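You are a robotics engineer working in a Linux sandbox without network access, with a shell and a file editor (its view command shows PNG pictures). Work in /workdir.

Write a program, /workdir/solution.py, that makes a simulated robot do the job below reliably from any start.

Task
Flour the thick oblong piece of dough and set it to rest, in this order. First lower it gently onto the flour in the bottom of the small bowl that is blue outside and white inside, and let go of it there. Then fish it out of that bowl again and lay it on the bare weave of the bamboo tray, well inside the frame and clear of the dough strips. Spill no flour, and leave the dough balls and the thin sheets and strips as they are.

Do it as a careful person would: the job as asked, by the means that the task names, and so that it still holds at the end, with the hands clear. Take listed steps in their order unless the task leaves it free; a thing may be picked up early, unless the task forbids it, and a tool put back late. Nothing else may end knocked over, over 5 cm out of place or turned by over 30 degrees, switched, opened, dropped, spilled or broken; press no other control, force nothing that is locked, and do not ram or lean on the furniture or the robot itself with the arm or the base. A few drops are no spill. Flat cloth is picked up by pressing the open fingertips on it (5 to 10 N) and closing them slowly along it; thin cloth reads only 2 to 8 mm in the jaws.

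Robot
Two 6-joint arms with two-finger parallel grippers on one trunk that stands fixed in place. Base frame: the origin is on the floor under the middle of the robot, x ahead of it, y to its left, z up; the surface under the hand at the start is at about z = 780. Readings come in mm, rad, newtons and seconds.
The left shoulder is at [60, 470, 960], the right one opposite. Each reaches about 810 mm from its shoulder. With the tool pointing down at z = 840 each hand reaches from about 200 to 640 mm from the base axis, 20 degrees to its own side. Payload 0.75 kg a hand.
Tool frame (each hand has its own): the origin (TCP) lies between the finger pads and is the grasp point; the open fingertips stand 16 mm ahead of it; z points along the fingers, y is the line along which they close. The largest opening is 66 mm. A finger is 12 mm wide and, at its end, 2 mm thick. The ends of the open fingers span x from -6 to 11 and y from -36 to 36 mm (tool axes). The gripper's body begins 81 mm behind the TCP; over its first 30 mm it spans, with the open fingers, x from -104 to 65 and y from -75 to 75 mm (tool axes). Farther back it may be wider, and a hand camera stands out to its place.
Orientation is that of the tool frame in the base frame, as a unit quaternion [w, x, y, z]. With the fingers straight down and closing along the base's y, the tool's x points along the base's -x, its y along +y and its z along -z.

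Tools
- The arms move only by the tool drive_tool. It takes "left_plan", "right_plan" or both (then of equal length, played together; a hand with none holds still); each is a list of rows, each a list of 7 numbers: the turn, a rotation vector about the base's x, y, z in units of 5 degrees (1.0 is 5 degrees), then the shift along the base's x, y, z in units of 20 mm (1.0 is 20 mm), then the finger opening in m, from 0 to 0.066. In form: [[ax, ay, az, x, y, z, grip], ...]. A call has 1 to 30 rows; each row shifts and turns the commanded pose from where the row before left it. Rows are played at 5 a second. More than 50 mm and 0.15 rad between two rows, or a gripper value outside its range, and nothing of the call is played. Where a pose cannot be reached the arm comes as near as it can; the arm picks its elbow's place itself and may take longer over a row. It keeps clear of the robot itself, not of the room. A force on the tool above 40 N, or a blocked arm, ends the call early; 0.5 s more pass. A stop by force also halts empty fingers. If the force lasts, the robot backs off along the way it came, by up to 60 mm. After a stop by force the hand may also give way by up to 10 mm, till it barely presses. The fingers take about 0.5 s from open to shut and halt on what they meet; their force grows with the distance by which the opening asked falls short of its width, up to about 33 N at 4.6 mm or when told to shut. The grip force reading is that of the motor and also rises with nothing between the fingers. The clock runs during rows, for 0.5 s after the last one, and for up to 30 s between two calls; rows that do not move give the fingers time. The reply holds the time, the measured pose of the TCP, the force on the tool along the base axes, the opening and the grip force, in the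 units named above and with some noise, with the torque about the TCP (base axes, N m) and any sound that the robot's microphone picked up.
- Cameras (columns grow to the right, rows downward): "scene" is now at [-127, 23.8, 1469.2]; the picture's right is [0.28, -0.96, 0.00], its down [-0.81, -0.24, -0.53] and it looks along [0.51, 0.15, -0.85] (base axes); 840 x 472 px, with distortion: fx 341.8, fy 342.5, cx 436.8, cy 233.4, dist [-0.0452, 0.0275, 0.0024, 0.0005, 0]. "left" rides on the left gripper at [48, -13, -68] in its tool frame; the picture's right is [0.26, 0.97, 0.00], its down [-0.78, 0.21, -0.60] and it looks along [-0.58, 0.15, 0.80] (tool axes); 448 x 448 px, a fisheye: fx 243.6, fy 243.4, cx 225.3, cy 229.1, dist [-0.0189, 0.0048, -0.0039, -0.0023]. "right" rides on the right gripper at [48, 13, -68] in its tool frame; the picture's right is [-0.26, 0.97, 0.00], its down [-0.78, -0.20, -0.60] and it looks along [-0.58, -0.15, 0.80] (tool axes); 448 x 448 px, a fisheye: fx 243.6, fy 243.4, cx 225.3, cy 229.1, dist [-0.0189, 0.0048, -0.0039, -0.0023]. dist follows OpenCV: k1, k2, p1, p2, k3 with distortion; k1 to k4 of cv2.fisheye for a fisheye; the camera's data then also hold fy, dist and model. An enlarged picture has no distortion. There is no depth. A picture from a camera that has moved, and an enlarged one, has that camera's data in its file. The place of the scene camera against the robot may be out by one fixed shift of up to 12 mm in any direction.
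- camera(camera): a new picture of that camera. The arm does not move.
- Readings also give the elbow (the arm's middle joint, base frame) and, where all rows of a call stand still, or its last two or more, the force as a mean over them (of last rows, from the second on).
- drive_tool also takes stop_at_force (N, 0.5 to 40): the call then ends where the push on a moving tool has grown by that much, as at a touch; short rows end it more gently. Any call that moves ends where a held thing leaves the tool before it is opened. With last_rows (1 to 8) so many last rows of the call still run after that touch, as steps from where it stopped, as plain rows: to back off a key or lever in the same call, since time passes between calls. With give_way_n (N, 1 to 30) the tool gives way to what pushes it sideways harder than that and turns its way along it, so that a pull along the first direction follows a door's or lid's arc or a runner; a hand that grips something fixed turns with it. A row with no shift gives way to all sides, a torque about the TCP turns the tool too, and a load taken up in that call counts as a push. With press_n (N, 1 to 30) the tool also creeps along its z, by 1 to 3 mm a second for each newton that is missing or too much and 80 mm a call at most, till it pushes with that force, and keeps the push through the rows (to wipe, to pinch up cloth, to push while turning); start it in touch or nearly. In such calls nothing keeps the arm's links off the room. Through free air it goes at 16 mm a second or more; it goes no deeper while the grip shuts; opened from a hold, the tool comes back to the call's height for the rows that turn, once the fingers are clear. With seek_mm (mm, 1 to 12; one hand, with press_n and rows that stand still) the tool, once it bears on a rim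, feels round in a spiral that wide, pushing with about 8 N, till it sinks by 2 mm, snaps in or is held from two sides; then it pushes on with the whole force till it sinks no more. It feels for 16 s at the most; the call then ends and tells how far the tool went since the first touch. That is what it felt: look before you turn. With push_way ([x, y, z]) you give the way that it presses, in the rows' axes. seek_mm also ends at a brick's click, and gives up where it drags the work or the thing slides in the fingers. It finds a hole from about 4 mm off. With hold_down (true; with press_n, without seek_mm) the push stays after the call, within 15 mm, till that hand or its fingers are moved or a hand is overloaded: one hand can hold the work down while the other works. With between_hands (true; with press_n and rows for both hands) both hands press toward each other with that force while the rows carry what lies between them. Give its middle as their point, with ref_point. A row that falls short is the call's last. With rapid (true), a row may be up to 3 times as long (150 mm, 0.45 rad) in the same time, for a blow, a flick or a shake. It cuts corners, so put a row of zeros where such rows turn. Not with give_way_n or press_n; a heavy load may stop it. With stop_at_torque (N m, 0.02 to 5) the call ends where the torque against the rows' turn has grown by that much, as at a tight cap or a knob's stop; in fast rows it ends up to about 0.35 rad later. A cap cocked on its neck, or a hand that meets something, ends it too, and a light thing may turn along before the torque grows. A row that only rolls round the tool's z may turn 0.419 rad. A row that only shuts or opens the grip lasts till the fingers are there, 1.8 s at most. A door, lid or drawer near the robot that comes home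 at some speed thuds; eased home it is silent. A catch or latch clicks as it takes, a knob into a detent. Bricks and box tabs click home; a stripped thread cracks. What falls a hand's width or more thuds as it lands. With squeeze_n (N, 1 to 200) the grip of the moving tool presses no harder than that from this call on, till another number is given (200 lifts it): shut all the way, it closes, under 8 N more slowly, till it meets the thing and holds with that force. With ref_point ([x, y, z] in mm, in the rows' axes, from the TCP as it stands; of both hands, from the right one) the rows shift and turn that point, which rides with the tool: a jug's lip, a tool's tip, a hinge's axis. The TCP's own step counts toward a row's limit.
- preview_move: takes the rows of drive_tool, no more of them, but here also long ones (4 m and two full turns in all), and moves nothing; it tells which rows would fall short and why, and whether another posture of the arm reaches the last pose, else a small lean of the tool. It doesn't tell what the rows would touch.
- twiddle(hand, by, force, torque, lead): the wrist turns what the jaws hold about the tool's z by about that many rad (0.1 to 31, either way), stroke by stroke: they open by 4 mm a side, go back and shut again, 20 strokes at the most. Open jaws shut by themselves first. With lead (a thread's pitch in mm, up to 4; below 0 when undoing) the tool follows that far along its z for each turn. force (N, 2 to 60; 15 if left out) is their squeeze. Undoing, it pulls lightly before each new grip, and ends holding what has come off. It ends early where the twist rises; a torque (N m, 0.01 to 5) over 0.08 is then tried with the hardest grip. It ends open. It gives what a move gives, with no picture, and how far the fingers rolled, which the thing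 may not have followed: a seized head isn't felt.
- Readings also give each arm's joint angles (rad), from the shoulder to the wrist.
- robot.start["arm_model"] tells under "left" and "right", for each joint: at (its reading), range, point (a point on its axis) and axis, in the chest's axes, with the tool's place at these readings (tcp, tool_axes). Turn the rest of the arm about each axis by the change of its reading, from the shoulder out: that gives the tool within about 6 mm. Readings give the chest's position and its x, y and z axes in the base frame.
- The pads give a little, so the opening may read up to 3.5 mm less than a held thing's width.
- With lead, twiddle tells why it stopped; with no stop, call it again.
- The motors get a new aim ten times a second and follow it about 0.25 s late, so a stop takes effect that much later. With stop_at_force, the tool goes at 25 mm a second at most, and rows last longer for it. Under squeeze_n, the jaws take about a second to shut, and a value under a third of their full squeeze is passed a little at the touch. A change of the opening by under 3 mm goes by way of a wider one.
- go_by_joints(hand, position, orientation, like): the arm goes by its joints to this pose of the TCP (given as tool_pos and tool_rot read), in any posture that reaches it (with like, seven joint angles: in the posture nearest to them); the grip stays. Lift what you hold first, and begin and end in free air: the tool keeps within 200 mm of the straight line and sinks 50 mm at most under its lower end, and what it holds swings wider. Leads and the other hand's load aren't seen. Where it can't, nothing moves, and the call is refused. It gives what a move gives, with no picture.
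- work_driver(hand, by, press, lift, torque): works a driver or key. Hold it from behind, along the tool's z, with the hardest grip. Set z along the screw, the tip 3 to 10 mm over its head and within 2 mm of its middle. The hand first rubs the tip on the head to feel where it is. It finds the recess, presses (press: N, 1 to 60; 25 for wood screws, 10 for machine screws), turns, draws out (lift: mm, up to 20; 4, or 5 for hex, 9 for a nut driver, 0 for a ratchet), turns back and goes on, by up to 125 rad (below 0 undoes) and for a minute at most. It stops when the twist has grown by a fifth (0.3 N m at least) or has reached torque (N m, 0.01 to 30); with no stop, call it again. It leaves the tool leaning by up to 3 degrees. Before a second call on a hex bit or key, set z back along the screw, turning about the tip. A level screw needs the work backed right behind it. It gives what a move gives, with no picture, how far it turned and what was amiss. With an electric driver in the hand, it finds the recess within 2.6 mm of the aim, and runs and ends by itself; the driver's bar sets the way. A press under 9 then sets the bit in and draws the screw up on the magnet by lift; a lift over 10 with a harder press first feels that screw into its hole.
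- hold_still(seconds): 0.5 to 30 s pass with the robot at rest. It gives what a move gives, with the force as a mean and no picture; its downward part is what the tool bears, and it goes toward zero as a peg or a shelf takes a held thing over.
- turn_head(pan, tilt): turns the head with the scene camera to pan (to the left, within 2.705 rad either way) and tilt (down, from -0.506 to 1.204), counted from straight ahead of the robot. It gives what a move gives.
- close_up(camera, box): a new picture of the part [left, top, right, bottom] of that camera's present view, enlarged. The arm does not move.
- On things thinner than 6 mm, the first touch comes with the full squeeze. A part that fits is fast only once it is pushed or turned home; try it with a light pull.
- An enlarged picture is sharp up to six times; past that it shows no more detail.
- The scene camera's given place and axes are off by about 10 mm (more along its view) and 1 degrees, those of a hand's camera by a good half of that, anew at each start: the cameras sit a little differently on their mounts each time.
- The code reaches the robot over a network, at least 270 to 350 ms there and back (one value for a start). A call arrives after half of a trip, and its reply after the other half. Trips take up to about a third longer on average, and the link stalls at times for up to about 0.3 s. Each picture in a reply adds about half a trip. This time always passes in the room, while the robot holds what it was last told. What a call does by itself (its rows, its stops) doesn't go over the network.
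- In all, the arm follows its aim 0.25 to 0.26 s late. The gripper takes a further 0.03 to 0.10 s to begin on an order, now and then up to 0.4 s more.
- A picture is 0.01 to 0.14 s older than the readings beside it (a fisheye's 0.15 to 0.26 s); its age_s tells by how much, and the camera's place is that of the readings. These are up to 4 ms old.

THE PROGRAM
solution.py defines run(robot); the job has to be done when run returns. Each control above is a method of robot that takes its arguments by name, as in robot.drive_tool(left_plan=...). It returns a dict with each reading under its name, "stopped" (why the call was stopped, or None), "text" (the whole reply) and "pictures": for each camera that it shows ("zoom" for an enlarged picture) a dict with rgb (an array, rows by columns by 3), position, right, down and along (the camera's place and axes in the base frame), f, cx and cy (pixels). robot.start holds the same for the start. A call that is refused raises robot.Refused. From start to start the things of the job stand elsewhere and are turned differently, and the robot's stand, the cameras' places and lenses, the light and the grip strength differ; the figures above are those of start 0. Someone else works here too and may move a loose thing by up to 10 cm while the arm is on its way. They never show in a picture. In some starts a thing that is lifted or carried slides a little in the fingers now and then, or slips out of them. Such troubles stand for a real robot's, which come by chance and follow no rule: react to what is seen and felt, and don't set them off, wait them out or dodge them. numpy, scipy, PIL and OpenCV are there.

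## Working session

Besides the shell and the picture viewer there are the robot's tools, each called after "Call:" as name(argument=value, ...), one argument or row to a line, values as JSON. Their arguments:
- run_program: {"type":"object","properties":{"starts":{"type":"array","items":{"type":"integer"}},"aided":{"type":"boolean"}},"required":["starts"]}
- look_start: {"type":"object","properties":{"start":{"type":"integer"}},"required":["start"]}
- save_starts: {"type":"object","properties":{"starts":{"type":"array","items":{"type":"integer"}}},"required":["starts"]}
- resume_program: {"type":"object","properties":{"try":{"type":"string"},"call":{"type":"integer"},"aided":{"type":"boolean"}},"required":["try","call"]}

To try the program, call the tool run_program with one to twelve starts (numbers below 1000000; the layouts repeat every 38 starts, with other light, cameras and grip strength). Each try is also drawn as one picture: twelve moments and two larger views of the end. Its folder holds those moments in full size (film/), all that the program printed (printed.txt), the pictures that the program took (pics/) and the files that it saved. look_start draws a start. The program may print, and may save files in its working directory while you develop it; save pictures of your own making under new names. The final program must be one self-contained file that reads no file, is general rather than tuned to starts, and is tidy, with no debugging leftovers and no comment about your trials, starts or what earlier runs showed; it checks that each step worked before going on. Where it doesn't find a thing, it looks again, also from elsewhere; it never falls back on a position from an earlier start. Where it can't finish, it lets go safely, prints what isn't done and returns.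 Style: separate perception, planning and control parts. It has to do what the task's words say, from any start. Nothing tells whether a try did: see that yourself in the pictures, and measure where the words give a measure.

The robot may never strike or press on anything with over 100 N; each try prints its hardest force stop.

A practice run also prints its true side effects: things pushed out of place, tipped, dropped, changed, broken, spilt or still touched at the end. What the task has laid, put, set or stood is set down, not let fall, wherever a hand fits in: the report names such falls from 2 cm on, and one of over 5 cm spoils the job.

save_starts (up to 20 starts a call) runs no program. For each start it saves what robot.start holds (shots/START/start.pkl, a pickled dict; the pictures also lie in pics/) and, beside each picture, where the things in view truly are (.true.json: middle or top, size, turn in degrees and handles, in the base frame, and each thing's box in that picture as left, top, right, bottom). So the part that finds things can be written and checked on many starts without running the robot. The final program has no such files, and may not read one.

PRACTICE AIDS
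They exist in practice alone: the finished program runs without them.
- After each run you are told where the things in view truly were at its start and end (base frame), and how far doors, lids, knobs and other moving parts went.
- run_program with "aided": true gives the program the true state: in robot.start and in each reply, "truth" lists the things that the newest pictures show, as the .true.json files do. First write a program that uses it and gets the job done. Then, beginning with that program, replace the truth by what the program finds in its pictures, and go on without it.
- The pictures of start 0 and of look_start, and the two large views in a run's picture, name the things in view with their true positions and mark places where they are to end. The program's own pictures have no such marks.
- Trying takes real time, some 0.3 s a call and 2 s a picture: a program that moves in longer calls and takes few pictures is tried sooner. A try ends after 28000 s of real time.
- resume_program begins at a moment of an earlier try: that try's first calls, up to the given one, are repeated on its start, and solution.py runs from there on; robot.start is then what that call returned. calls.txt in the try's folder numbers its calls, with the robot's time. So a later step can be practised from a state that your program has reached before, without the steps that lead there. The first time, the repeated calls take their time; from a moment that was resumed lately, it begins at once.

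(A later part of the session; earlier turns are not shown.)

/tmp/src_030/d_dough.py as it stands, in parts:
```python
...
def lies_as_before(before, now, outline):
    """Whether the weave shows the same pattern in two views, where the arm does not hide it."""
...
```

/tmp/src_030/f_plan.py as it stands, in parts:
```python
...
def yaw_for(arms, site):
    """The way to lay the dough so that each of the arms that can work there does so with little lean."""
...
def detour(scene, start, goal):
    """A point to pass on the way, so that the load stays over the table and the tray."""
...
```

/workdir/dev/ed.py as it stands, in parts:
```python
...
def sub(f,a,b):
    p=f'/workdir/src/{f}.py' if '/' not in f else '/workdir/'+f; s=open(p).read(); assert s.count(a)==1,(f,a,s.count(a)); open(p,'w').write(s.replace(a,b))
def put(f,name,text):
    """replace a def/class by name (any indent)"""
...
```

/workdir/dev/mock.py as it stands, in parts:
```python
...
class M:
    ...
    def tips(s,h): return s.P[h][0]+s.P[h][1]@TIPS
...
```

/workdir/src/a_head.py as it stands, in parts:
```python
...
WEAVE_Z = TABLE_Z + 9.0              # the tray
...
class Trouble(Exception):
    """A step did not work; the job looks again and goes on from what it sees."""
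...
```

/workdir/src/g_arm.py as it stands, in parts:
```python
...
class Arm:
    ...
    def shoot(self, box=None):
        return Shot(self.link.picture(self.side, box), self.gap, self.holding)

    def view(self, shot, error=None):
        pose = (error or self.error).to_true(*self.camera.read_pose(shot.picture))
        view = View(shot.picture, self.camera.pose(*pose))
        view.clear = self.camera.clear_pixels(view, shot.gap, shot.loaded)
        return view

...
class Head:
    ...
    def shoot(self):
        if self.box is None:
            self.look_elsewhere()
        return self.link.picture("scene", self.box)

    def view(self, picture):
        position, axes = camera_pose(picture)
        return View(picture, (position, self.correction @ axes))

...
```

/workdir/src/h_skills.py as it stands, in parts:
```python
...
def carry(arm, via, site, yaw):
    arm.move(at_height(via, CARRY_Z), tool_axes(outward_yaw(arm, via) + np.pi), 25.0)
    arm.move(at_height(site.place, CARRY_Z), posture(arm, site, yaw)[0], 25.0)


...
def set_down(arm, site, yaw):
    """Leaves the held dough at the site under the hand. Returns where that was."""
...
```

```bash
cd /workdir && cat src/i_job.py dev/mock.py dev/wrap.py dev/build.sh
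```

```text
# ======================================================================
# The job
# ======================================================================

class Job:
    """Works in rounds: each clears the view, looks at the table and moves the dough one stage on."""

    ROUNDS = 14

    def __init__(self, robot):
        link = Link(robot)
        self.arms = [Arm(link, side) for side in ("left", "right")]
        self.head = Head(link)
        self.floured = False
        self.misses = 0              # grips in the bowl that came up empty
        self.taken_from = None       # the site and the yaw of the newest pick
        self.left_at = None          # where the dough was set down, unless it has been lifted since
        self.last_place = None       # where a hand last had it
        self.measured_bowl = None    # the bowl's place as a hand has just seen it

    def stand_back(self):
        """Puts a held dough back where it was taken and parks both arms."""
        for arm in self.arms:
            if arm.holding:
                site, yaw = self.taken_from
                arm.rise(CARRY_Z + 20)
                arm.move(at_height(site.place, CARRY_Z + 20), posture(arm, site, yaw)[0], 25.0)
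                self.set_down(arm, site, yaw)
            elif arm.gap < 15:
                arm.let_go(BOWL_GAP)
            arm.park()

    def survey(self):
        picture = self.head.shoot()
        scene = Scene(self.head.view(picture))
        measured, self.measured_bowl = self.measured_bowl, None
        if scene.complete and measured is not None and np.linalg.norm(scene.bowl - measured) < 70:
            self.head.true_up(scene.view, at_height(scene.bowl, RIM_Z), at_height(measured, RIM_Z))
            scene = Scene(self.head.view(picture))
        if not scene.complete:
            self.head.look_elsewhere()
            raise Trouble("the bowl and the tray are not both in sight")
        return scene

    def find_dough(self, scene):
        """The dough by the head's camera, or else by a hand where the dough last was."""
        dough = scene.dough(np.array([arm.shoulder for arm in self.arms]), self.last_place)
        if dough is not None:
            return dough
        place, self.last_place = self.last_place, None
        if place is None:
            self.head.look_elsewhere()
            raise Trouble("the dough is not in sight")
        site = site_at(scene, place)
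        arm = min(self.arms, key=lambda arm: (not arm.calibrated, lean_at(arm, site)))
        dough = hover(arm, site, outward_yaw(arm, site.place))
        arm.park()
        return dough

    def set_down(self, arm, site, yaw):
        self.left_at = set_down(arm, site, yaw)
        if site.in_bowl:
            self.measured_bowl = self.left_at.place
        arm.rise(CARRY_Z, 8.0)

    def transfer(self, arm, scene, source, yaw, goal):
        self.taken_from = source, yaw
        try:
            pick(arm, source, yaw, self.misses)
            self.left_at = None
            yaw = yaw_for(sorted(self.arms, key=lambda other: other is not arm), goal)
            carry(arm, detour(scene, source.place, goal.place), goal, yaw)
            if goal.z == WEAVE_Z and not lies_as_before(scene.view, self.head.view(self.head.shoot()), scene.weave):
                raise Trouble("the tray has been moved")
            self.set_down(arm, goal, yaw)
        except Lost:
            self.misses += source.in_bowl and self.left_at is not None
            raise
        finally:
            self.last_place = arm.tips[:2]

    def advance(self):
        """One round. True once the dough lies where it should."""
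        self.stand_back()
        scene = self.survey()
        dough = self.find_dough(scene)
        source, yaw = site_at(scene, middle_of(dough.outline)), plan_grasp(dough).yaw
        was_set_down = self.left_at is not None and self.left_at.z == source.z
        self.floured |= was_set_down and source.in_bowl
        if self.floured and was_set_down and depth_inside(scene.weave, dough.outline).min() > 20:
            return True
        goal = tray_site(self.arms, scene.weave) if self.floured else site_at(scene, scene.bowl)
        able = [arm for arm in self.arms if can_work_at(arm, source, yaw)]
        if not able:
            raise Trouble("the dough lies out of reach")
        arm = min(able, key=lambda arm: (not can_work_at(arm, goal), lean_at(arm, source, yaw)))
        if not arm.calibrated and np.linalg.norm(calibrate(arm, scene.bowl) - scene.bowl) > 50:
            raise Trouble("the bowl is not where it was seen")
        if not can_work_at(arm, goal):
            goal = relay_site(self.arms, scene, source.place)
        self.transfer(arm, scene, source, yaw, goal)
        return False

    def give_up(self):
        for arm in self.arms:
            with suppress(Trouble):
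                if arm.holding:
                    arm.ease_down(arm.tips[2] - 20, TABLE_Z)
                    arm.let_go(BOWL_GAP)
                arm.park()
        print("Not done: the dough is " + ("floured, but not" if self.floured else "neither floured nor")
              + " seen to rest well inside the tray.")

    def run(self):
        for _ in range(self.ROUNDS):
            try:
                if self.advance():
                    print("Done: the floured dough rests on the tray's bare weave.")
                    return
            except Trouble as trouble:
                print(f"Looking again, since {trouble}.")
        self.give_up()


def run(robot):
    Job(robot).run()
"""Crude offline stand-in: ideal arms, flat scene. usage: mock.py event[,event] [bowlx bowly]"""
import sys,os,io,contextlib,lib
from lib import *
L=log('019_start1'); S=L[0][2]; ZO=L[5][2]['pictures']['zoom']; SC=L[4][2]['pictures']['scene']
TEX=TopView(View(ZO),(600,130),(520,800),789,2.); sc=Scene(View(ZO))
T=TEX.rgb.copy(); wood=np.median(T[bare_table(TEX)],0); T[~TEX.seen]=wood
for c,r in((sc.bowl+(25,5),125),(middle_of(sc.dough(np.array([[60,-470,0]]),None).outline),60)): T[np.linalg.norm(TEX.xy-c,axis=-1)<r]=wood
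TRAY=ndimage.distance_transform_edt(~TEX.mask(cv2.convexHull(np.float32(sc.weave))[:,0]))*2<70
def rays(p):
    v=View(p); h,w=v.rgb.shape[:2]; g=np.stack(np.meshgrid(np.arange(w),np.arange(h)),-1); n=(g-v.centre)/v.focal
    if not v.fisheye: return np.dstack([n,np.ones((h,w))])
    r=np.linalg.norm(n,axis=-1)+1e-9; A=np.linspace(0,1.4,200); a=np.interp(r,v._fisheye_radius(A),A)
    return np.dstack([n*(np.sin(a)/r)[...,None],np.cos(a)])
class M:
    class Refused(Exception): pass
    def __init__(s,ev,bowl):
        s.ev=set(ev); s.bowl=np.array(bowl,float); s.d=np.array([427.,-215,780]); s.yaw=np.pi/2; s.pinched=False; s.held=None; s.tray=np.zeros(2); s.n=0; s.picks=0
        s.P={h:pose(S,h) for h in('left','right')}; s.g={h:66. for h in s.P}; s.start=S
        s.C={h:HandCamera(S['pictures'][h],*s.P[h]) for h in s.P}; s.R={h:rays(S['pictures'][h]) for h in s.P}; s.R['zoom']=rays(ZO)
    def tips(s,h): return s.P[h][0]+s.P[h][1]@TIPS
    def floor(s,p):
        if np.linalg.norm(p[:2]-s.bowl)<70: return 788.5
        return 789. if lookup(TRAY,TEX.pixel(p[:2]-s.tray)[None,None])[0,0]>.5 else 780.
    def fire(s,e,c):
        if e in s.ev and c: s.ev.remove(e); print('  EVENT',e,file=sys.stderr); return True
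    def reply(s,stop=None):
        r={k:v for k,v in S.items() if k not in('pictures','truth')}; s.n+=1; r.update(t=s.n,stopped=stop,text='')
        for h,(p,R) in s.P.items():
            r[h+'_tool_pos']=p.tolist(); r[h+'_tool_rot']=np.roll(Rotation.from_matrix(R).as_quat(),1).tolist(); r[h+'_finger_gap']=max(s.g[h],4. if s.held==h else 0); r[h+'_finger_force']=4.*(s.held==h)
        return r
    def drop(s):
        s.held=None; f=s.floor(s.d); print(f'  released at {s.d.round()} fall {s.d[2]-f:.0f} bowl off {np.linalg.norm(s.d[:2]-s.bowl):.0f}',file=sys.stderr); s.d[2]=f
        if f==788.5: s.d[:2]=s.bowl+np.clip(s.d[:2]-s.bowl,-8,8)
    def drive_tool(s,left_plan=None,right_plan=None,**k):
        h='left' if left_plan else 'right'; rows=left_plan or right_plan; assert 1<=len(rows)<=30; json.dumps(rows)
        for r in rows:
            r=np.array(r); assert np.linalg.norm(r[3:6])*20<=50 and np.radians(np.linalg.norm(r[:3])*5)<=.15 and 0<=r[6]<=.066,r
            p,R=s.P[h]; t0=s.tips(h); h0=split_axes(R)[0]; s.P[h]=(p+r[3:6]*20,rotation(np.radians(r[:3]*5))@R); t=s.tips(h)
            s.P[h][0][2]+=max(0,s.floor(t)-t[2]); t=s.tips(h); g0,s.g[h]=s.g[h],r[6]*1000
            if t[2]<848 and 50<np.linalg.norm(t[:2]-s.bowl)<95: print('  HIT BOWL',t,file=sys.stderr)
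            if s.held==h:
                s.d=s.d+t-t0; s.yaw+=split_axes(s.P[h][1])[0]-h0
                if s.g[h]>12: s.drop()
                elif s.fire('slip1',t[2]>860 and t[1]>-120) or s.fire('slipbowl',t[2]>860 and np.linalg.norm(t[:2]-s.bowl)<20) or s.fire('slip2',t[1]>280) or s.fire('sliptray',t[0]>610 and t[1]>200) or s.fire('sliplow',t[2]>805) or ('slipalways' in s.ev and t[2]>805):
                    s.drop(); return s.reply('stopped: the held thing left the tool')
            elif s.g[h]<12<=g0 and np.linalg.norm(t-s.d)<18 and not s.held: s.held=h; s.pinched=True; s.picks+=1; print('  picked',h,(t-s.d).round(1),file=sys.stderr)
            if s.fire('dough',np.linalg.norm(t-s.d)<150) or s.fire('doughlate',np.linalg.norm(t-s.d)<45): s.d+=(-80,55,0); s.yaw+=.4
            if s.fire('bowl',np.linalg.norm(t[:2]-s.bowl)<150) or s.fire('bowl2',s.held and np.linalg.norm(t[:2]-s.bowl)<150) or s.fire('bowl3',s.picks and h=='left' and np.linalg.norm(t[:2]-s.bowl)<150):
                if not s.held and np.linalg.norm(s.d[:2]-s.bowl)<30: s.d[:2]+=(-10,-99)
                s.bowl+=(-10,-99)
            if s.fire('bowlfar',s.held and np.linalg.norm(t[:2]-s.bowl)<150): s.bowl+=(35,93)
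            if s.fire('tray',s.held and t[1]>250): s.tray+=(-50,80)
            if s.fire('force',s.held and t[2]>860 and t[1]>-150): return s.reply('stopped: the arm is blocked')
        return s.reply()
    def hold_still(s,seconds): assert seconds>=.5; return s.reply()
    def turn_head(s,pan,tilt): return s.reply()
    def render(s,p,pos,ax,R):
        D=R@ax.T; D[...,2]=np.minimum(D[...,2],-1e-3); at=lambda z:pos[:2]+D[...,:2]*((z-pos[2])/D[...,2:])
        q=at(789.); im=lookup(T,TEX.pixel(q)); im[lookup(TRAY,TEX.pixel(q))>.5]=wood; m=lookup(TRAY,TEX.pixel(q-s.tray))>.5; im[m]=lookup(T,TEX.pixel(q-s.tray))[m]
        for z,r in((800,48),(818,61),(832,68),(840,72)): im[np.linalg.norm(at(z)-s.bowl,axis=-1)<r]=(20,50,110)
        rim=np.linalg.norm(at(848.)-s.bowl,axis=-1)<74; im[rim]=(225,222,212)
        q=at(s.d[2]+7)-s.d[:2]; a=np.abs(q@direction(s.yaw)); b=np.abs(q@direction(s.yaw+np.pi/2))
        im[((a<46)&(b<np.clip(a,8,26))) if s.pinched else (a<38)&(b<30.5)]=(225,215,140)
        return dict(p,rgb=im,position=pos.tolist(),right=ax[:,0].tolist(),down=ax[:,1].tolist(),along=ax[:,2].tolist())
    def done(s,p): p['rgb']=np.clip(cv2.GaussianBlur(p['rgb'],(0,0),.7)+np.random.normal(0,1,p['rgb'].shape),0,255).astype(np.uint8); return p
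    def camera(s,camera):
        if camera=='scene': return dict(pictures=dict(scene=SC))
        c=s.C[camera]; p=s.render(S['pictures'][camera],*c.pose(s.tips(camera),s.P[camera][1]),s.R[camera])
        for f in c._both_fingers(c.OUTLINE,s.reply()[camera+'_finger_gap']): cv2.fillPoly(p['rgb'],[np.round(c._pixels(np.concatenate([np.linspace(f[i],f[(i+1)%4],9) for i in range(4)]),np.zeros(6))).astype(np.int32)],(30,30,30))
        return dict(pictures={camera:s.done(p)})
    def close_up(s,camera,box):
        if camera!='scene':
            assert box[2]>box[0] and box[3]>box[1]
            R=s.R[camera]; a,b=R[box[1],box[0]],R[box[3]-1,box[2]-1]; a=a[:2]/a[2]; b=b[:2]/b[2]; f=448/(b-a).max(); c=224-f*(a+b)/2
            p={k:v for k,v in S['pictures'][camera].items() if k not in('fy','dist','model')}; p.update(f=f,cx=c[0],cy=c[1])
            return dict(pictures=dict(zoom=s.done(s.render(p,*s.C[camera].pose(s.tips(camera),s.P[camera][1]),rays(p)))))
        return dict(pictures=dict(zoom=s.done(s.render(ZO,*camera_pose(ZO),s.R['zoom']))))
os.chdir('/tmp'); G={}; exec(open('/workdir/solution.py').read(),G); G['Arm'].PLAY*=.1
for ev in sys.argv[1].split():
    print('##',ev,file=sys.stderr); m=M(ev.split(','),sys.argv[2:4] or (300,90)); out=io.StringIO()
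    with contextlib.redirect_stdout(out): G['run'](m)
    o=out.getvalue(); open('/tmp/mock.txt','w').write(o)
    if 'Traceback' in o: print(o[o.index('Traceback'):].strip()[-900:],file=sys.stderr)
    print(*[l for l in o.split('\n') if l.startswith(('Look','Done','Not'))][-6:],m.n,'calls',sep=' | ',file=sys.stderr)

# ---------------- dev wrapper ----------------
from copy import copy
import pickle, traceback, time as _time
np.set_printoptions(precision=1,suppress=True,linewidth=200)
_log=[]; _seen={}
_call=Link.call
def _c(self,name,**k):
    r=_call(self,name,**k); _log.append((name,k,r))
    if r.get('stopped'): print('   STOP',r['stopped'][:90])
    if 'ound' in r.get('text','') or 'thud' in r.get('text',''): print('   SOUND',[l for l in r['text'].split('\n') if 'ound' in l or 'thud' in l])
    if r.get('pictures'): print(f'[{len(_log)-1}] pic',list(r['pictures']))
    for t in r.get('truth') or []:
        if t['name'] in('flattened dough piece','cereal bowl','bamboo tray') and (t['name'] not in _seen or np.linalg.norm(np.array(t['centre'])-_seen[t['name']])>1.5):
            _seen[t['name']]=np.array(t['centre']); print('      TRUE',t['name'],t['centre'],t.get('top_z',''))
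    return r
Link.call=_c
_move=Arm.move
def _m(self,tips,axes,step=30.):
    q0=self._joints(); l0=self.lead.copy(); goal=list(self._path(tips,axes,step))[-1]
    try: _move(self,tips,axes,step)
    finally:
        q1=self._joints(); _log[-1][2]['dbg']=dict(side=self.side,q0=q0,l0=l0,q1=q1,l1=self.lead.copy(),qg=self.kinematics.inverse(*goal,q1))
        p,R=self.pose; h,t=split_axes(R)
        print(f'[{len(_log)-1}] t{self.link.readings["t"]:.0f}',self.side[0],p,'err',p-tips,'rot',np.degrees(rotation_vector(R@axes.T)),f'hd {np.degrees(h):.0f} lean {np.degrees(np.linalg.norm(t)):.0f}','F',self._reading('force').round(),'gap',self._reading('finger_gap'),self._reading('finger_force'))
Arm.move=_m
def _wrapf(name,fmt):
    f=globals()[name]
    def g(*a,**k):
        r=f(*a,**k); print('   ',name,fmt(r,a)); return r
    globals()[name]=g
_wrapf('plan_grasp',lambda r,a:f'{r.place} yaw {np.degrees(r.yaw):.0f} w {r.width:.1f} mid {middle_of(a[0][0])} area {cv2.contourArea(a[0][0].astype(np.float32)):.0f}')
_wrapf('fit_hand_error',lambda r,a:f'{np.degrees(r[0].tilt)} {r[0].lift[2]:.1f} bowl {r[1]} misfit {r[2]:.2f} mount {a[0].error}')
_wrapf('see_bowl',lambda r,a:r)
def _wrapm(name):
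    f=getattr(Arm,name)
    def g(self,*a,**k):
        f(self,*a,**k); print(f'[{len(_log)-1}] t{self.link.readings["t"]:.0f}',name,np.array(a,float),self.tips,'F',self._reading('force').round(),'gap',self._reading('finger_gap'),self._reading('finger_force'))
    setattr(Arm,name,g)
_wrapm('sink');_wrapm('grip');_wrapm('let_go')
for _n in('tray_site','relay_site','detour','lies_as_before','site_at'): _wrapf(_n,lambda r,a:r)
_wrapf('yaw_for',lambda r,a:round(np.degrees(r)))
_fd=find_dough; _tops=[]
def find_dough(top,*a):
    r=_fd(top,*a); t=copy(top); t.rgb=np.clip(t.rgb+.5,0,255).astype(np.uint8); d=dict(t.__dict__); d.pop('xy'); _tops.append((len(_log)-1,d,a,r and r[0])); return r
_fb=find_dough_in_bowl
def find_dough_in_bowl(view,bowl):
    r=_fb(view,bowl); t=TopView(view,bowl,74.,802.,1.); t.rgb=np.clip(t.rgb+.5,0,255).astype(np.uint8); d=dict(t.__dict__); d.pop('xy'); _tops.append((len(_log)-1,d,'bowl',r and r[0])); return r
_view=Arm.view
def _v(self,shot,*a):
    shot.picture['dbg']=dict(mount=self.camera.error,err=np.r_[np.degrees(self.error.tilt),self.error.lift[2]],gap=shot.gap,loaded=shot.loaded); return _view(self,shot,*a)
Arm.view=_v
_run=run
def run(robot):
    _log.append(('start',{},robot.start))
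    try: _run(robot)
    except Exception: print(traceback.format_exc())
    finally:
        pickle.dump(_log,open('log.pkl','wb')); pickle.dump(_tops,open('tops.pkl','wb')); print('\n'*3000)
#!/bin/bash
cd /workdir
if [ "$1" = final ]; then cat src/*.py > solution.py; else cat src/*.py dev/wrap.py > solution.py; fi
python -c "import ast;ast.parse(open('/workdir/solution.py').read())" && wc -l solution.py
```

```bash
cd /workdir && cat src/b_cam.py src/c_bowl.py
```

```text
# ======================================================================
# Perception: cameras
# ======================================================================

Shot = namedtuple("Shot", "picture gap loaded")


def camera_pose(picture):
    axes = np.array([picture["right"], picture["down"], picture["along"]], float).T
    return np.array(picture["position"], float), Rotation.from_matrix(axes).as_matrix()


class View:
    """A picture with the camera that took it."""

    def __init__(self, picture, pose=None):
        self.rgb = np.ascontiguousarray(picture["rgb"], np.uint8)
        self.position, self.axes = pose or camera_pose(picture)
        self.focal = np.array([picture["f"], picture.get("fy", picture["f"])], float)
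        self.centre = np.array([picture["cx"], picture["cy"]], float)
        self.fisheye = picture.get("model") == "fisheye"
        self.dist = np.array(picture.get("dist", np.zeros(5)), float)
        self.clear = np.ones(self.rgb.shape[:2], np.uint8)     # pixels that show the room

    def _fisheye_radius(self, angle):
        k, square = self.dist, angle * angle
        return angle * (1 + square * (k[0] + square * (k[1] + square * (k[2] + square * k[3]))))

    def pixels(self, local):
        """Pixels of points given in the camera's own axes."""
        x, y, z = local[..., 0], local[..., 1], local[..., 2]
        if self.fisheye:
            radius = np.hypot(x, y) + 1e-9
            gain = self._fisheye_radius(np.minimum(np.arctan2(radius, z), 1.4)) / radius
            return np.stack([x * gain, y * gain], -1) * self.focal + self.centre
        k = self.dist
        x, y = (np.clip(v / np.maximum(z, 1e-3), -3, 3) for v in (x, y))
        square = x * x + y * y
        gain = 1 + square * (k[0] + square * (k[1] + square * k[4]))
        u = x * gain + 2 * k[2] * x * y + k[3] * (square + 2 * x * x)
        v = y * gain + 2 * k[3] * x * y + k[2] * (square + 2 * y * y)
        return np.stack([u, v], -1) * self.focal + self.centre

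    def project(self, points):
        return self.pixels((np.asarray(points, float) - self.position) @ self.axes)

    def box_around(self, points):
        pixels = self.project(points)
        return [int(v) for v in np.clip([pixels.min(0), pixels.max(0)], 0, self.rgb.shape[1::-1]).ravel()]

    def sample(self, points):
        """Colours at an array of points, and whether each of them is in clear sight."""
        pixels = self.project(points)
        return lookup(self.rgb, pixels), lookup(self.clear, pixels) > 0.99


def lookup(image, pixels):
    """Interpolated values of an image at a two-dimensional array of pixels."""
    pixels = pixels.astype(np.float32)
    return cv2.remap(np.asarray(image, np.float32), pixels[..., 0], pixels[..., 1], cv2.INTER_LINEAR)


class TopView:
    """A view redrawn on a level plane, with columns along x and rows along y."""

    def __init__(self, view, centre, half, z, step):
        self.step = step
        self.corner = np.asarray(centre, float)[:2] - np.asarray(half, float)
        xs, ys = (np.arange(0, 2 * h, step) for h in np.broadcast_to(half, 2))
        self.xy = np.stack(np.meshgrid(xs, ys), -1) + self.corner
        self.rgb, self.seen = view.sample(at_height(self.xy, z))

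    def place(self, pixel):
        return self.corner + self.step * np.asarray(pixel, float)

    def pixel(self, xy):
        return (np.asarray(xy, float) - self.corner) / self.step

    def mask(self, outline):
        return cv2.fillPoly(np.zeros(self.seen.shape, np.uint8), [np.round(self.pixel(outline)).astype(np.int32)], 1) > 0


def log_colour(rgb):
    return np.log(np.asarray(rgb, np.float32) + 8.0)


def disc(radius):
    size = 2 * int(round(radius)) + 1
    return cv2.getStructuringElement(cv2.MORPH_ELLIPSE, (size, size))


class HandCamera:
    """A hand's camera. It learns its true mount from the outline of the fingers."""

    # The outline of a finger near its tip, in the tool's axes; y counts outwards from the pad.
    OUTLINE = np.array([[11.4, 17.8, -18.0], [5.4, 0.1, 16.0], [-5.4, 0.1, 16.3], [-26.6, 6.0, -42.0]])
    # Rough bodies that hide the room from the camera.
    FINGER_TIP = [(x, y, z) for xs, ys, z in (((-6, 6), (0, 3), 17), ((-24, 17), (4, 26), -32))
                  for x in xs for y in ys]
    FINGER_BASE = [(x, y, z) for x in (-31, 25) for y in (4, 30) for z in (-32, -75)]
    LOAD = [(x, y, z) for x in (-44, 44) for y in (-34, 34) for z in (4, 22)]
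    FIELD = 1.0          # half angle of the useful part of the fisheye

    def __init__(self, picture, tcp, axes):
        self.lens = View(picture)
        self.given_place = axes.T @ (self.lens.position - tcp)
        self.given_axes = axes.T @ self.lens.axes
        self.error = np.zeros(6)         # shift, then turn in degrees, in the tool's axes

    def _mount(self, error):
        return self.given_place + error[:3], rotation(np.radians(error[3:])) @ self.given_axes

    def _pixels(self, points, error):
        place, axes = self._mount(error)
        return self.lens.pixels((points - place) @ axes)

    @staticmethod
    def _both_fingers(points, gap):
        points = np.asarray(points, float) + [0.0, gap / 2, 0.0]
        return np.array([points, points * [1, -1, 1]])

    def _contrast(self, images, error, shifts, width):
        """Mean contrast across the fingers' outline, for each further shift of the mount."""
        jumps = []
        for image, gap in images:
            corners = self._both_fingers(self.OUTLINE, gap)
            for edge, count in enumerate((14, 6, 20)):
                part = np.linspace(0.08, 0.92, count)[:, None]
                points = corners[:, edge, None] * (1 - part) + corners[:, edge + 1, None] * part
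                pixels = self._pixels(points - shifts[:, None, None], error)
                across = np.gradient(pixels, axis=2)[..., ::-1] * [1, -1]
                across *= width / np.linalg.norm(across, axis=-1, keepdims=True)
                sides = [lookup(image, (pixels + s * across).reshape(len(shifts), -1, 2)) for s in (1, -1)]
                jumps.append(np.abs(sides[0] - sides[1]).mean(-1))
        jumps = np.concatenate(jumps, 1)
        return (jumps / (jumps + 0.4)).mean(1)

    def calibrate(self, shots):
        """Fits the mount to pictures that show the fingers before something pale."""
        images = [(cv2.GaussianBlur(log_colour(shot.picture["rgb"]), (0, 0), 0.8), shot.gap) for shot in shots]
        steps = np.arange(-16.0, 16.1, 1.6)
        shifts = np.stack(np.meshgrid(steps, steps, steps), -1).reshape(-1, 3)
        shifts = shifts[np.linalg.norm(shifts, axis=1) < 19]
        best = shifts[np.argsort(-self._contrast(images, np.zeros(6), shifts, 3.0))[:3]]

        def cost(error):
            return 0.002 * np.sum(error[3:] ** 2) - self._contrast(images, error, np.zeros((1, 3)), 1.3)[0]

        fits = [minimize(cost, np.r_[shift, 0, 0, 0], method="L-BFGS-B", options={"eps": 0.05, "maxiter": 15})
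                for shift in best]
        self.error = min(fits, key=lambda fit: fit.fun).x

    def read_pose(self, picture):
        """The fingertips and the tool's axes as they were read with a picture."""
        position, axes = camera_pose(picture)
        axes = axes @ self.given_axes.T
        return position + axes @ (TIPS - self.given_place), axes

    def pose(self, tips, axes):
        """The camera's place and axes for a pose of the fingertips."""
        place, turn = self._mount(self.error)
        return tips + axes @ (place - TIPS), axes @ turn

    def clear_pixels(self, view, gap, loaded):
        """Where a plain or enlarged picture shows the room rather than the hand and its load."""
        clear = np.zeros(self.lens.clear.shape, np.uint8)
        cv2.circle(clear, tuple(int(c) for c in self.lens.centre), int(self.FIELD * self.lens.focal[0]), 1, -1)
        bodies = [*self._both_fingers(self.FINGER_TIP, gap), *self._both_fingers(self.FINGER_BASE, gap)]
        for points in bodies + [np.array(self.LOAD, float)] * loaded:
            points = ((points[:, None] + points[None]) / 2).reshape(-1, 3)
            cv2.fillConvexPoly(clear, cv2.convexHull(self._pixels(points, self.error).astype(np.int32)), 0)
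        clear = cv2.erode(clear, disc(2))
        if view.fisheye:
            return clear
        lines = at_height((np.dstack(np.indices(view.clear.shape)[::-1]) - view.centre) / view.focal, 1.0)
        return lookup(clear, self.lens.pixels(lines))


class HandError:
    """How a hand truly lies against its readings: a tilt that swings with the arm, and a height."""

    def __init__(self, shoulder, values=(0.0, 0.0, 0.0, 0.0)):
        self.shoulder = shoulder
        self.tilt, self.lift = np.radians(values[:3]), values[3] * UP

    def _turn(self, tips):
        return rotation(rotation(UP * bearing(tips - self.shoulder)) @ self.tilt)

    def to_true(self, tips, axes):
        return tips + self.lift, self._turn(tips) @ axes

    def to_read(self, tips, axes):
        return tips - self.lift, self._turn(tips).T @ axes


# ======================================================================
# Perception: the bowl
# ======================================================================

Rim = namedtuple("Rim", "middle points")


def bowl_candidates(view, centre, half):
    """Middles of pale discs as large as the bowl's rim, the clearest first."""
    top = TopView(view, centre, np.asarray(half) + 100.0, RIM_Z, 3.0)
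    pale = cv2.GaussianBlur(log_colour(top.rgb.min(-1)), (0, 0), 0.8)
    score, count = np.zeros(pale.shape), np.zeros(pale.shape)
    for angle in np.arange(32) * np.pi / 16:
        shifts = [-np.round(direction(angle)[::-1] * (RIM_RADIUS + d) / top.step).astype(int) for d in (-11, 11)]
        inner, outer = (np.roll(pale, shift, (0, 1)) for shift in shifts)
        seen = np.roll(top.seen, shifts[0], (0, 1)) & np.roll(top.seen, shifts[1], (0, 1))
        score += seen * np.clip(inner - outer, -0.6, 0.6) / 0.6
        count += seen
    score /= np.maximum(count, 14)
    peaks = np.argwhere((score == ndimage.maximum_filter(score, 21)) & (score > 0.55))
    middles = []
    for row, column in sorted(peaks, key=lambda p: -score[tuple(p)]):
        near = np.linalg.norm(top.xy - top.xy[row, column], axis=-1) < 30
        middle = top.xy[near & (score > score[row, column] - 0.05)].mean(0)
        if all(np.linalg.norm(middle - other) > 30 for other in middles):
            middles.append(middle)
    return middles


def trace_rim(view, middle):
    """The rim's middle and points on it, or None where no such circle shows."""
    spokes = direction(np.arange(120) * np.pi / 60).T
    radius = RIM_RADIUS
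    for span in (16.0, 6.0):
        radii = radius + np.arange(-span, span, 0.25)
        rgb, seen = view.sample(at_height(middle + spokes[:, None] * radii[:, None], RIM_Z))
        fall = -ndimage.gaussian_filter1d(rgb[..., 0], 3.0, axis=1, order=1)
        fall *= ndimage.minimum_filter1d(seen, 13, axis=1)
        strength = fall.max(1)
        good = strength > max(1.0, 0.2 * np.percentile(strength, 90))
        if good.sum() < 30:
            return None
        points = (middle + spokes * radii[fall.argmax(1), None])[good]
        fit = least_squares(lambda v: np.linalg.norm(points - v[:2], axis=1) - v[2], np.r_[middle, radius],
                            loss="cauchy", f_scale=span / 8)
        middle, radius = fit.x[:2], fit.x[2]
    points = points[np.abs(fit.fun) < 2.0]
    if len(points) < 36 or abs(radius - RIM_RADIUS) > 10:
        return None
    return Rim(middle, at_height(points, RIM_Z))


def is_blue_outside(view, middle):
    angles = bearing(view.position[:2] - middle) + np.linspace(-0.7, 0.7, 20)
    spots = middle + direction(angles).T[:, None] * (RIM_RADIUS + np.arange(0.0, 14.0))[:, None]
    colour = log_colour(view.sample(at_height(spots, RIM_Z))[0])
    return np.median((colour[..., 2] - colour[..., 0]).max(1)) > 0.15


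def find_rims(view, centre, half):
    return filter(None, (trace_rim(view, middle) for middle in bowl_candidates(view, centre, half)))


def find_rim(view, near):
    """The bowl's rim in a view from above, or None. Far from where it is expected, more of it must show."""
    return next((rim for rim in find_rims(view, near, 110.0)
                 if len(rim.points) > 55 or np.linalg.norm(rim.middle - near) < 40), None)


def find_bowl(view, centre, half):
    """The middle of the blue and white bowl in a view from the side, or None."""
    return next((rim.middle for rim in find_rims(view, centre, half)
                 if len(rim.points) > 80 and is_blue_outside(view, rim.middle)), None)


def fit_hand_error(camera, shoulder, sightings, middle):
    """The hand's error that makes one level circle of all sightings of the rim, its middle and the misfit.

    A sighting is a picture with the lines of sight to the rim, in the camera's axes.
    """
    poses = [camera.read_pose(picture) for picture, _ in sightings]

    def misses(values):
        error, parts = HandError(shoulder, values), []
        for pose, (_, lines) in zip(poses, sightings):
            position, axes = camera.pose(*error.to_true(*pose))
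            lines = lines @ axes.T
            points = position + lines * (RIM_Z - position[2]) / lines[:, 2:]
            parts.append(np.linalg.norm(points[:, :2] - values[4:], axis=1) - RIM_RADIUS)
        return np.concatenate(parts)

    fit = least_squares(misses, np.r_[np.zeros(4), middle], loss="soft_l1", f_scale=0.4)
    return HandError(shoulder, fit.x), fit.x[4:], np.sqrt(np.mean(fit.fun ** 2))
```

```bash
cd /workdir && cat src/d_dough.py src/e_scene.py src/f_plan.py; cat dev/rep.sh dev/sl.sh dev/lg.sh dev/flour.py dev/hz.py dev/ed.py
```

```text
# ======================================================================
# Perception: the dough, the tray and the table
# ======================================================================

Dough = namedtuple("Dough", "outline bowl")     # with the middle of the bowl that it lies in, or None

GLARE = 225.0        # colours this bright may be washed out


def warmth(rgb):
    """Redness against blue and green, weighed so that shade hardly changes it."""
    return log_colour(rgb) @ np.array([1.7, -0.7, -1.0], np.float32)


def sharp_outlines(top, feature, areas, contrast):
    """Level lines of a feature that enclose a fitting area, each with its sharpness from 0 to 1."""
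    steepness = np.hypot(*np.gradient(feature))
    steepness = steepness / (steepness + contrast)
    in_sight = cv2.erode(top.seen.astype(np.uint8), disc(3), borderValue=0) > 0
    if not in_sight.any():
        return
    for level in np.linspace(*np.percentile(feature[in_sight], [1, 99.9]), 24)[1:-1]:
        mask = cv2.morphologyEx(((feature > level) & top.seen).astype(np.uint8), cv2.MORPH_OPEN, disc(2))
        for contour in cv2.findContours(mask, cv2.RETR_LIST, cv2.CHAIN_APPROX_NONE)[0]:
            if areas[0] < cv2.contourArea(contour) * top.step ** 2 < areas[1]:
                columns, rows = contour[:, 0].T
                sharpness = np.where(in_sight[rows, columns], steepness[rows, columns], 0.3)
                yield contour, float(np.sort(sharpness)[:len(rows) * 2 // 3].mean())


def filled(top, contour):
    return cv2.drawContours(np.zeros(top.seen.shape, np.uint8), [contour], -1, 1, cv2.FILLED) > 0


def box_sides(top, contour):
    return np.sort(cv2.minAreaRect(contour)[1]) * top.step


def middle_of(outline):
    moments = cv2.moments((outline - outline[0]).astype(np.float32))
    return outline[0] + np.array([moments["m10"], moments["m01"]]) / moments["m00"]


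def dough_candidates(top):
    """Scores and outlines of pale yellow patches as large as the dough, flat or pinched."""
    rgb = cv2.GaussianBlur(top.rgb, (0, 0), 1.2)
    colour = log_colour(rgb)
    yellow = np.minimum(rgb[..., 0], rgb[..., 1]) - rgb[..., 2]
    unlike_wood = colour[..., 1] - 0.75 * colour[..., 0]
    for feature, contrast in ((np.sqrt(rgb[..., 1]), 0.5), (yellow, 8.0), (unlike_wood, 0.04)):
        for contour, sharpness in sharp_outlines(top, feature, (1800, 5600), contrast):
            width, length = box_sides(top, contour)
            area = cv2.contourArea(contour) * top.step ** 2
            if width < 38 or length > 120 or area < 0.4 * width * length:
                continue
            red, green, blue = np.median(colour[filled(top, contour)], axis=0)
            yellowish = green - blue > 0.08 and red - blue > 0.05 and green - red > -0.15 and green > np.log(60)
            if yellowish or min(red, green) > log_colour(GLARE):
                yield sharpness * min(1.0, area / 2500), top.place(contour[:, 0])


def find_dough(top, least, centres, radius):
    """The dough on open ground near one of the centres, or None if nothing scores that much."""
    found = [(score, Dough(outline, None)) for score, outline in dough_candidates(top)
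             if score > least and np.linalg.norm(middle_of(outline) - centres, axis=1).min() < radius]
    return max(found, key=lambda item: item[0], default=(0.0, None))[1]


def find_dough_in_bowl(view, bowl):
    """What is yellower than the bowl's wall, or None. Parts in glaring light may be missing."""
    top = TopView(view, bowl, RIM_RADIUS, BOWL_Z, 1.0)
    at_rim = top.xy + (view.position[:2] - top.xy) * (RIM_Z - BOWL_Z) / (view.position[2] - BOWL_Z)
    inside = top.seen & (np.linalg.norm(at_rim - bowl, axis=-1) < RIM_RADIUS - 8)
    radius = np.linalg.norm(top.xy - bowl, axis=-1)
    bottom, wall = inside & (radius < 55), inside & (radius > 55) & (radius < RIM_RADIUS - 6)
    if bottom.sum() < 2000 or wall.sum() < 300:
        return None
    feature = warmth(cv2.GaussianBlur(top.rgb, (0, 0), 1.0))
    plain, yellowest = np.percentile(feature[wall], 85), np.percentile(feature[bottom], 97)
    mask = (bottom & (feature > plain + max(0.07, 0.22 * (yellowest - plain)))).astype(np.uint8)
    mask = cv2.morphologyEx(cv2.morphologyEx(mask, cv2.MORPH_OPEN, disc(2)), cv2.MORPH_CLOSE, disc(4))
    contours = cv2.findContours(mask, cv2.RETR_EXTERNAL, cv2.CHAIN_APPROX_NONE)[0]
    contour = max(contours, key=cv2.contourArea, default=None)
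    if contour is None or np.sum(mask[filled(top, contour)]) < 500 or yellowest - plain < 0.15:
        return None
    return Dough(top.place(contour[:, 0]), bowl)


def find_weave(top):
    """The outline of the tray's bare weave, which leaves out the frame and the strips, or None."""
    rgb = cv2.GaussianBlur(top.rgb, (0, 0), 2.0)
    found = []
    for contour, sharpness in sharp_outlines(top, warmth(rgb), (70000, 160000), 0.04):
        width, length = box_sides(top, contour)
        pale = np.median(rgb[filled(top, contour), 0]) > np.median(rgb[top.seen, 0])
        if pale and 280 < width < 380 and 300 < length < 460:
            found.append((sharpness, top.place(contour[:, 0])))
    return max(found, key=lambda item: item[0], default=(0.0, None))[1]


def bare_table(top):
    """Where the dark wood of the table shows."""
    green = cv2.GaussianBlur(top.rgb[..., 1], (0, 0), 2.0)
    front = top.seen & (np.abs(top.xy - TABLE_FRONT) < (80, 300)).all(-1)
    return top.seen & (green < 1.6 * np.median(green[front]) + 8)


def lies_as_before(before, now, outline):
    """Whether the weave shows the same pattern in two views, where the arm does not hide it."""
    tops = [TopView(view, middle_of(outline), 220.0, WEAVE_Z, 2.0) for view in (before, now)]
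    a, b = (ndimage.gaussian_laplace(log_colour(top.rgb[..., 0]), 1.5) for top in tops)
    ab, aa, bb = (ndimage.gaussian_filter(product, 8.0) for product in (a * b, a * a, b * b))
    inside = ndimage.binary_erosion(tops[0].mask(outline), iterations=10)
    return np.mean((ab > 0.6 * np.sqrt(aa * bb))[inside]) > 0.2


def depth_inside(outline, points):
    """How far each point lies inside an outline; negative outside."""
    polygon = cv2.approxPolyDP(outline.astype(np.float32), 1.5, True)
    return np.array([cv2.pointPolygonTest(polygon, (float(x), float(y)), True) for x, y in points])


class Scene:
    """What one picture of the head camera shows of the table."""

    CENTRE = np.array([600.0, 130.0])
    HALF = np.array([480.0, 650.0])

    def __init__(self, view):
        self.view = view
        self.top = TopView(view, self.CENTRE, self.HALF, TABLE_Z + DOUGH_THICKNESS, 2.0)
        self.bowl = find_bowl(view, TABLE_FRONT, (300.0, 500.0))
        self.weave = find_weave(self.top)
        self.complete = self.bowl is not None and self.weave is not None

    def dough(self, shoulders, expected):
        """The dough, looked for wherever a hand could get to, or None."""
        in_bowl = find_dough_in_bowl(self.view, self.bowl)
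        if in_bowl is not None and expected is not None and np.linalg.norm(expected - self.bowl) < 150:
            return in_bowl
        in_the_open = find_dough(self.top, 0.45, shoulders[:, :2], 750.0)
        return in_bowl if in_the_open is None else in_the_open

    def free_room(self, dough):
        """A map of the distance to things other than the table, the tray and the dough itself."""
        free = bare_table(self.top) | (np.linalg.norm(self.top.xy - dough, axis=-1) < DOUGH_RADIUS + 10)
        return ndimage.distance_transform_edt(free) * self.top.step


# ======================================================================
# Planning
# ======================================================================

Grasp = namedtuple("Grasp", "place yaw width")
Site = namedtuple("Site", "place z in_bowl")

OPEN_LEAN = np.radians(30.0)     # the most that the fingers lean on open ground
BOWL_LEAN = np.radians(20.0)     # and in the bowl, where more would bring the hand onto the rim
LEAN_SLACK = np.radians(6.0)     # allowed on top where a close look moves the goal


def site_at(scene, place):
    if np.linalg.norm(place - scene.bowl) < 50:
        return Site(scene.bowl, BOWL_Z, True)
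    on_tray = depth_inside(cv2.convexHull(np.float32(scene.weave)), [place])[0] > 0
    return Site(place, WEAVE_Z if on_tray else TABLE_Z, False)


def posture(arm, site, yaw):
    """Axes and least lean of a hand whose level jaws close across the yaw."""
    tips = at_height(site.place, site.z)
    middle = outward_yaw(arm, site.place) + np.pi
    heading = middle + wrap(yaw - middle, np.pi)
    for lean in np.radians(np.arange(0.0, 45.0, 0.5)):
        axes = tool_axes(heading, -lean)
        if arm.spare_reach(tips, axes) >= 0:
            break
    return axes, lean


def outward_yaw(arm, place):
    return bearing(place - arm.shoulder[:2])


def lean_at(arm, site, yaw=None):
    return posture(arm, site, outward_yaw(arm, site.place) if yaw is None else yaw)[1]


def can_work_at(arm, site, yaw=None):
    return lean_at(arm, site, yaw) <= (BOWL_LEAN if site.in_bowl else OPEN_LEAN)


def yaw_for(arms, site):
    """The way to lay the dough so that each of the arms that can work there does so with little lean."""
    arms = [arm for arm in arms if can_work_at(arm, site)] or arms[:1]

    def cost(yaw):
        turns = [wrap(yaw - outward_yaw(arm, site.place), np.pi) for arm in arms]
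        return max(lean_at(arm, site, yaw) for arm in arms) + 0.02 * np.sum(np.square(turns))

    return min(np.radians(np.arange(0.0, 180.0, 5.0)), key=cost)


def span_across(outline, place, yaw, band):
    """The dough's two edges along the closing line, within a band about that line."""
    along, across = ((outline - place) @ np.array([direction(yaw), direction(yaw + np.pi / 2)]).T).T
    across = across[np.abs(along) < band]
    return (across.min(), across.max()) if len(across) else (-FULL_GAP, FULL_GAP)


def centred_grasp(outline, place, yaw, band):
    low, high = span_across(outline, place, yaw, band)
    return Grasp(place + direction(yaw + np.pi / 2) * (low + high) / 2, yaw, high - low)


def plan_grasp(dough):
    """Across the dough where it is narrowest near its middle; in a bowl, across its length at the deepest place."""
    outline, bowl = dough
    middle = middle_of(outline)
    if bowl is not None:
        moments = cv2.moments(cv2.convexHull((outline - middle).astype(np.float32)))
        yaw = bearing((moments["mu20"] - moments["mu02"], 2 * moments["mu11"])) / 2
        shift = 0.7 * (bowl - middle) @ direction(yaw)
        return centred_grasp(outline, middle + shift * direction(yaw), yaw, 8.0)
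    grasps = [centred_grasp(outline, middle + shift * direction(yaw), yaw, 8.0)
              for yaw in np.radians(np.arange(0.0, 180.0, 2.0)) for shift in np.arange(-12.0, 12.1, 2.0)]
    return min(grasps, key=lambda grasp: grasp.width + 0.03 * np.sum((grasp.place - middle) ** 2))


def grid(centre, half, step):
    xs, ys = (np.arange(-h, h + 1, step) for h in np.broadcast_to(half, 2))
    return np.stack(np.meshgrid(xs, ys), -1).reshape(-1, 2) + centre


def overreach(arm, places):
    return np.maximum(0.0, np.linalg.norm(places - arm.shoulder[:2], axis=-1) - arm.kinematics.reach + 10)


def tray_site(arms, weave):
    """A place on the bare weave, far from the frame and the strips and in easy reach."""
    places = grid(middle_of(weave), 220.0, 8.0)
    room = depth_inside(weave, places)
    strain = np.min([overreach(arm, places) for arm in arms], axis=0)
    score = np.minimum(room, 90 + 0.4 * (room - 90)) - 0.004 * strain ** 2
    return Site(places[np.argmax(score)], WEAVE_Z, False)


def relay_site(arms, scene, dough):
    """Bare table where one hand can leave the dough for the other."""
    places = grid(TABLE_FRONT + (50.0, 0.0), (70.0, 200.0), 8.0)
    room = lookup(scene.free_room(dough), scene.top.pixel(places)[None])[0]
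    room = np.minimum(room, np.linalg.norm(places - scene.bowl, axis=1) - RIM_RADIUS - 15)
    score = np.minimum(room, 75 + 0.1 * (room - 75)) - sum(0.002 * overreach(arm, places) ** 2 for arm in arms)
    return Site(places[np.argmax(score)], TABLE_Z, False)


def detour(scene, start, goal):
    """A point to pass on the way, so that the load stays over the table and the tray."""
    top = scene.top
    free = bare_table(top) | (np.linalg.norm(top.xy - start, axis=-1) < DOUGH_RADIUS + 10)
    free |= ndimage.distance_transform_edt(~top.mask(scene.weave)) * top.step < 50
    sight = at_height(scene.bowl, RIM_Z) - scene.view.position
    behind_bowl = scene.bowl + sight[:2] * (TABLE_Z - RIM_Z) / sight[2]
    free |= np.linalg.norm(top.xy - behind_bowl, axis=-1) < RIM_RADIUS + 22
    room = ndimage.distance_transform_edt(free) * top.step
    points = grid((start + goal) / 2, np.abs(goal - start) / 2, 15.0)
    cost = 0.0
    for end in (start, goal):
        leg = np.linspace(end, points, 20)
        crowding = np.maximum(0.0, 1 - lookup(room, top.pixel(leg)) / 90).mean(0)
        cost = cost + np.linalg.norm(points - end, axis=1) * (1 + 4 * crowding)
    return points[np.argmin(cost)]
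#!/bin/bash
cd /workdir; for d in runs/$1_*; do echo "== $d"; grep -n 'Looking\|Done\|Not done\|STOP\|SOUND\|Trace\|Error' $d/printed.txt | cut -c1-130 | head -${2:-8}; done
#!/bin/bash
# short log
bash /workdir/dev/lg.sh $1 | grep -v 'see_bowl\|cereal\|bamboo' | sed 's/ err \[.*\] gap/ gap/; s/ F \[[^]]*\]//; s/\.0,/,/g; s/\.0\]/]/; s/ *TRUE D/ D/; s/  */ /g' | awk '/^ D/{d=$0;next}{print $0 d; d=""}' | cut -c1-100
#!/bin/bash
grep -v '^$' /workdir/runs/$1/printed.txt | sed -n "${2:-p}" | grep -v 'pic\|site_at' | sed 's/flattened dough piece/D/; s/rot \[[^]]*\]//' | cut -c1-140
from lib import *
import re
ims=[];lab=[]
for a in sys.argv[1:]:
  for d in sorted(glob.glob(f'/workdir/runs/{a}*')):
    r=d.split('/')[-1]; L=log(r); Z=pics(L,'zoom')
    if true(L,-1)['centre'][0]<550: continue
    col=[]
    for i,p in (Z[0],Z[-1]):
        v=View(p); b=find_bowl(v,TABLE_FRONT,(300.,500.)); t=TopView(v,b,42,790,.6).rgb; col.append(bgr(t/np.percentile(t,99)*255,2.2))
    ims.append(np.vstack(col)); lab.append(r.replace('_start','s'))
    b=np.array(true(L,0,'cereal')['centre'][:2]); out=[]
    for l in open(d+'/printed.txt'):
        m=re.search(r'(grip|let_go) \[[^]]*\] \[([^]]*)\] F \[([^]]*)\]',l)
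        if m:
            p=np.array(m[2].split(),float)
            if np.linalg.norm(p[:2]-b)<40: out.append(f'{m[1]} z {p[2]}')
    print(r,out)
mont(ims,'/tmp/m.png',10,1,labels=lab);print('ok')
# hand zooms in the bowl
from lib import *
ims=[];lab=[]
for a in sys.argv[1:]:
  for d in sorted(glob.glob(f'/workdir/runs/{a}*')):
    r=d.split('/')[-1]; L=log(r); Z=[(i,p) for i,p in pics(L,'zoom') if p['rgb'].shape[1]==448]
    if Z: i,p=Z[-1]; ims.append(bgr(p['rgb'])); lab.append(f'{r} {i}')
mont(ims,'/tmp/m.png',3 if len(ims)<7 else 4,.9 if len(ims)<7 else .7,labels=lab)
import re
def sub(f,a,b):
    p=f'/workdir/src/{f}.py' if '/' not in f else '/workdir/'+f; s=open(p).read(); assert s.count(a)==1,(f,a,s.count(a)); open(p,'w').write(s.replace(a,b))
def put(f,name,text):
    """replace a def/class by name (any indent)"""
    p=f'/workdir/src/{f}.py'; L=open(p).read().split('\n')
    ix=[i for i,l in enumerate(L) if re.match(rf'\s*(def|class) {name}\b',l)]; assert len(ix)==1,(name,ix)
    i=ix[0]; ind=len(L[i])-len(L[i].lstrip()); j=i+1
    while j<len(L) and (not L[j].strip() or len(L[j])-len(L[j].lstrip())>ind): j+=1
    if text:
        while not L[j-1].strip(): j-=1
    L[i:j]=text.strip('\n').split('\n') if text else []
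    open(p,'w').write('\n'.join(L).rstrip('\n')+'\n')
```

```bash
cd /workdir/dev && python - <<'E'
from ed import *
put('i_job','transfer','''
    def pick(self, arm, site, yaw):
        self.taken_from = site, yaw
        try:
            pick(arm, site, yaw, self.misses)
        except Lost:
            self.misses += site.in_bowl
            raise
        self.left_at = None

    def transfer(self, arm, scene, source, yaw, goal):
        try:
            self.pick(arm, source, yaw)
            yaw = yaw_for(sorted(self.arms, key=lambda other: other is not arm), goal)
            carry(arm, detour(scene, source.place, goal.place), goal, yaw)
            if goal.z == WEAVE_Z and not lies_as_before(scene.view, self.head.view(self.head.shoot()), scene.weave):
                raise Trouble("the tray has been moved")
            self.set_down(arm, goal, yaw)
        finally:
            self.last_place = arm.tips[:2]
''')
sub('dev/mock.py','np.linalg.norm(t-s.d)<18 and','np.linalg.norm(t-s.d)<22 and')
E
bash build.sh; timeout 500 python mock.py "none slipbowl"
```

```text
1341 solution.py## none
  picked right [0.1 0.1 3. ]
  released at [300.  90. 801.] fall 12 bowl off 0
  picked left [-0.4  0.3 18.9]
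  released at [633. 378. 778.] fall -11 bowl off 440
Done: the floured dough rests on the tray's bare weave. | 83 | calls
## slipbowl
  picked right [-0.   0.7  3. ]
  EVENT slipbowl
  released at [300.  89. 870.] fall 81 bowl off 1
  picked left [-0.   0.4 19. ]
  released at [300.  90. 784.] fall -4 bowl off 0
  picked left [-0.3  0.5 19. ]
  released at [625. 379. 778.] fall -11 bowl off 435
Looking again, since the right hand has lost the dough. | Done: the floured dough rests on the tray's bare weave. | 103 | calls
```

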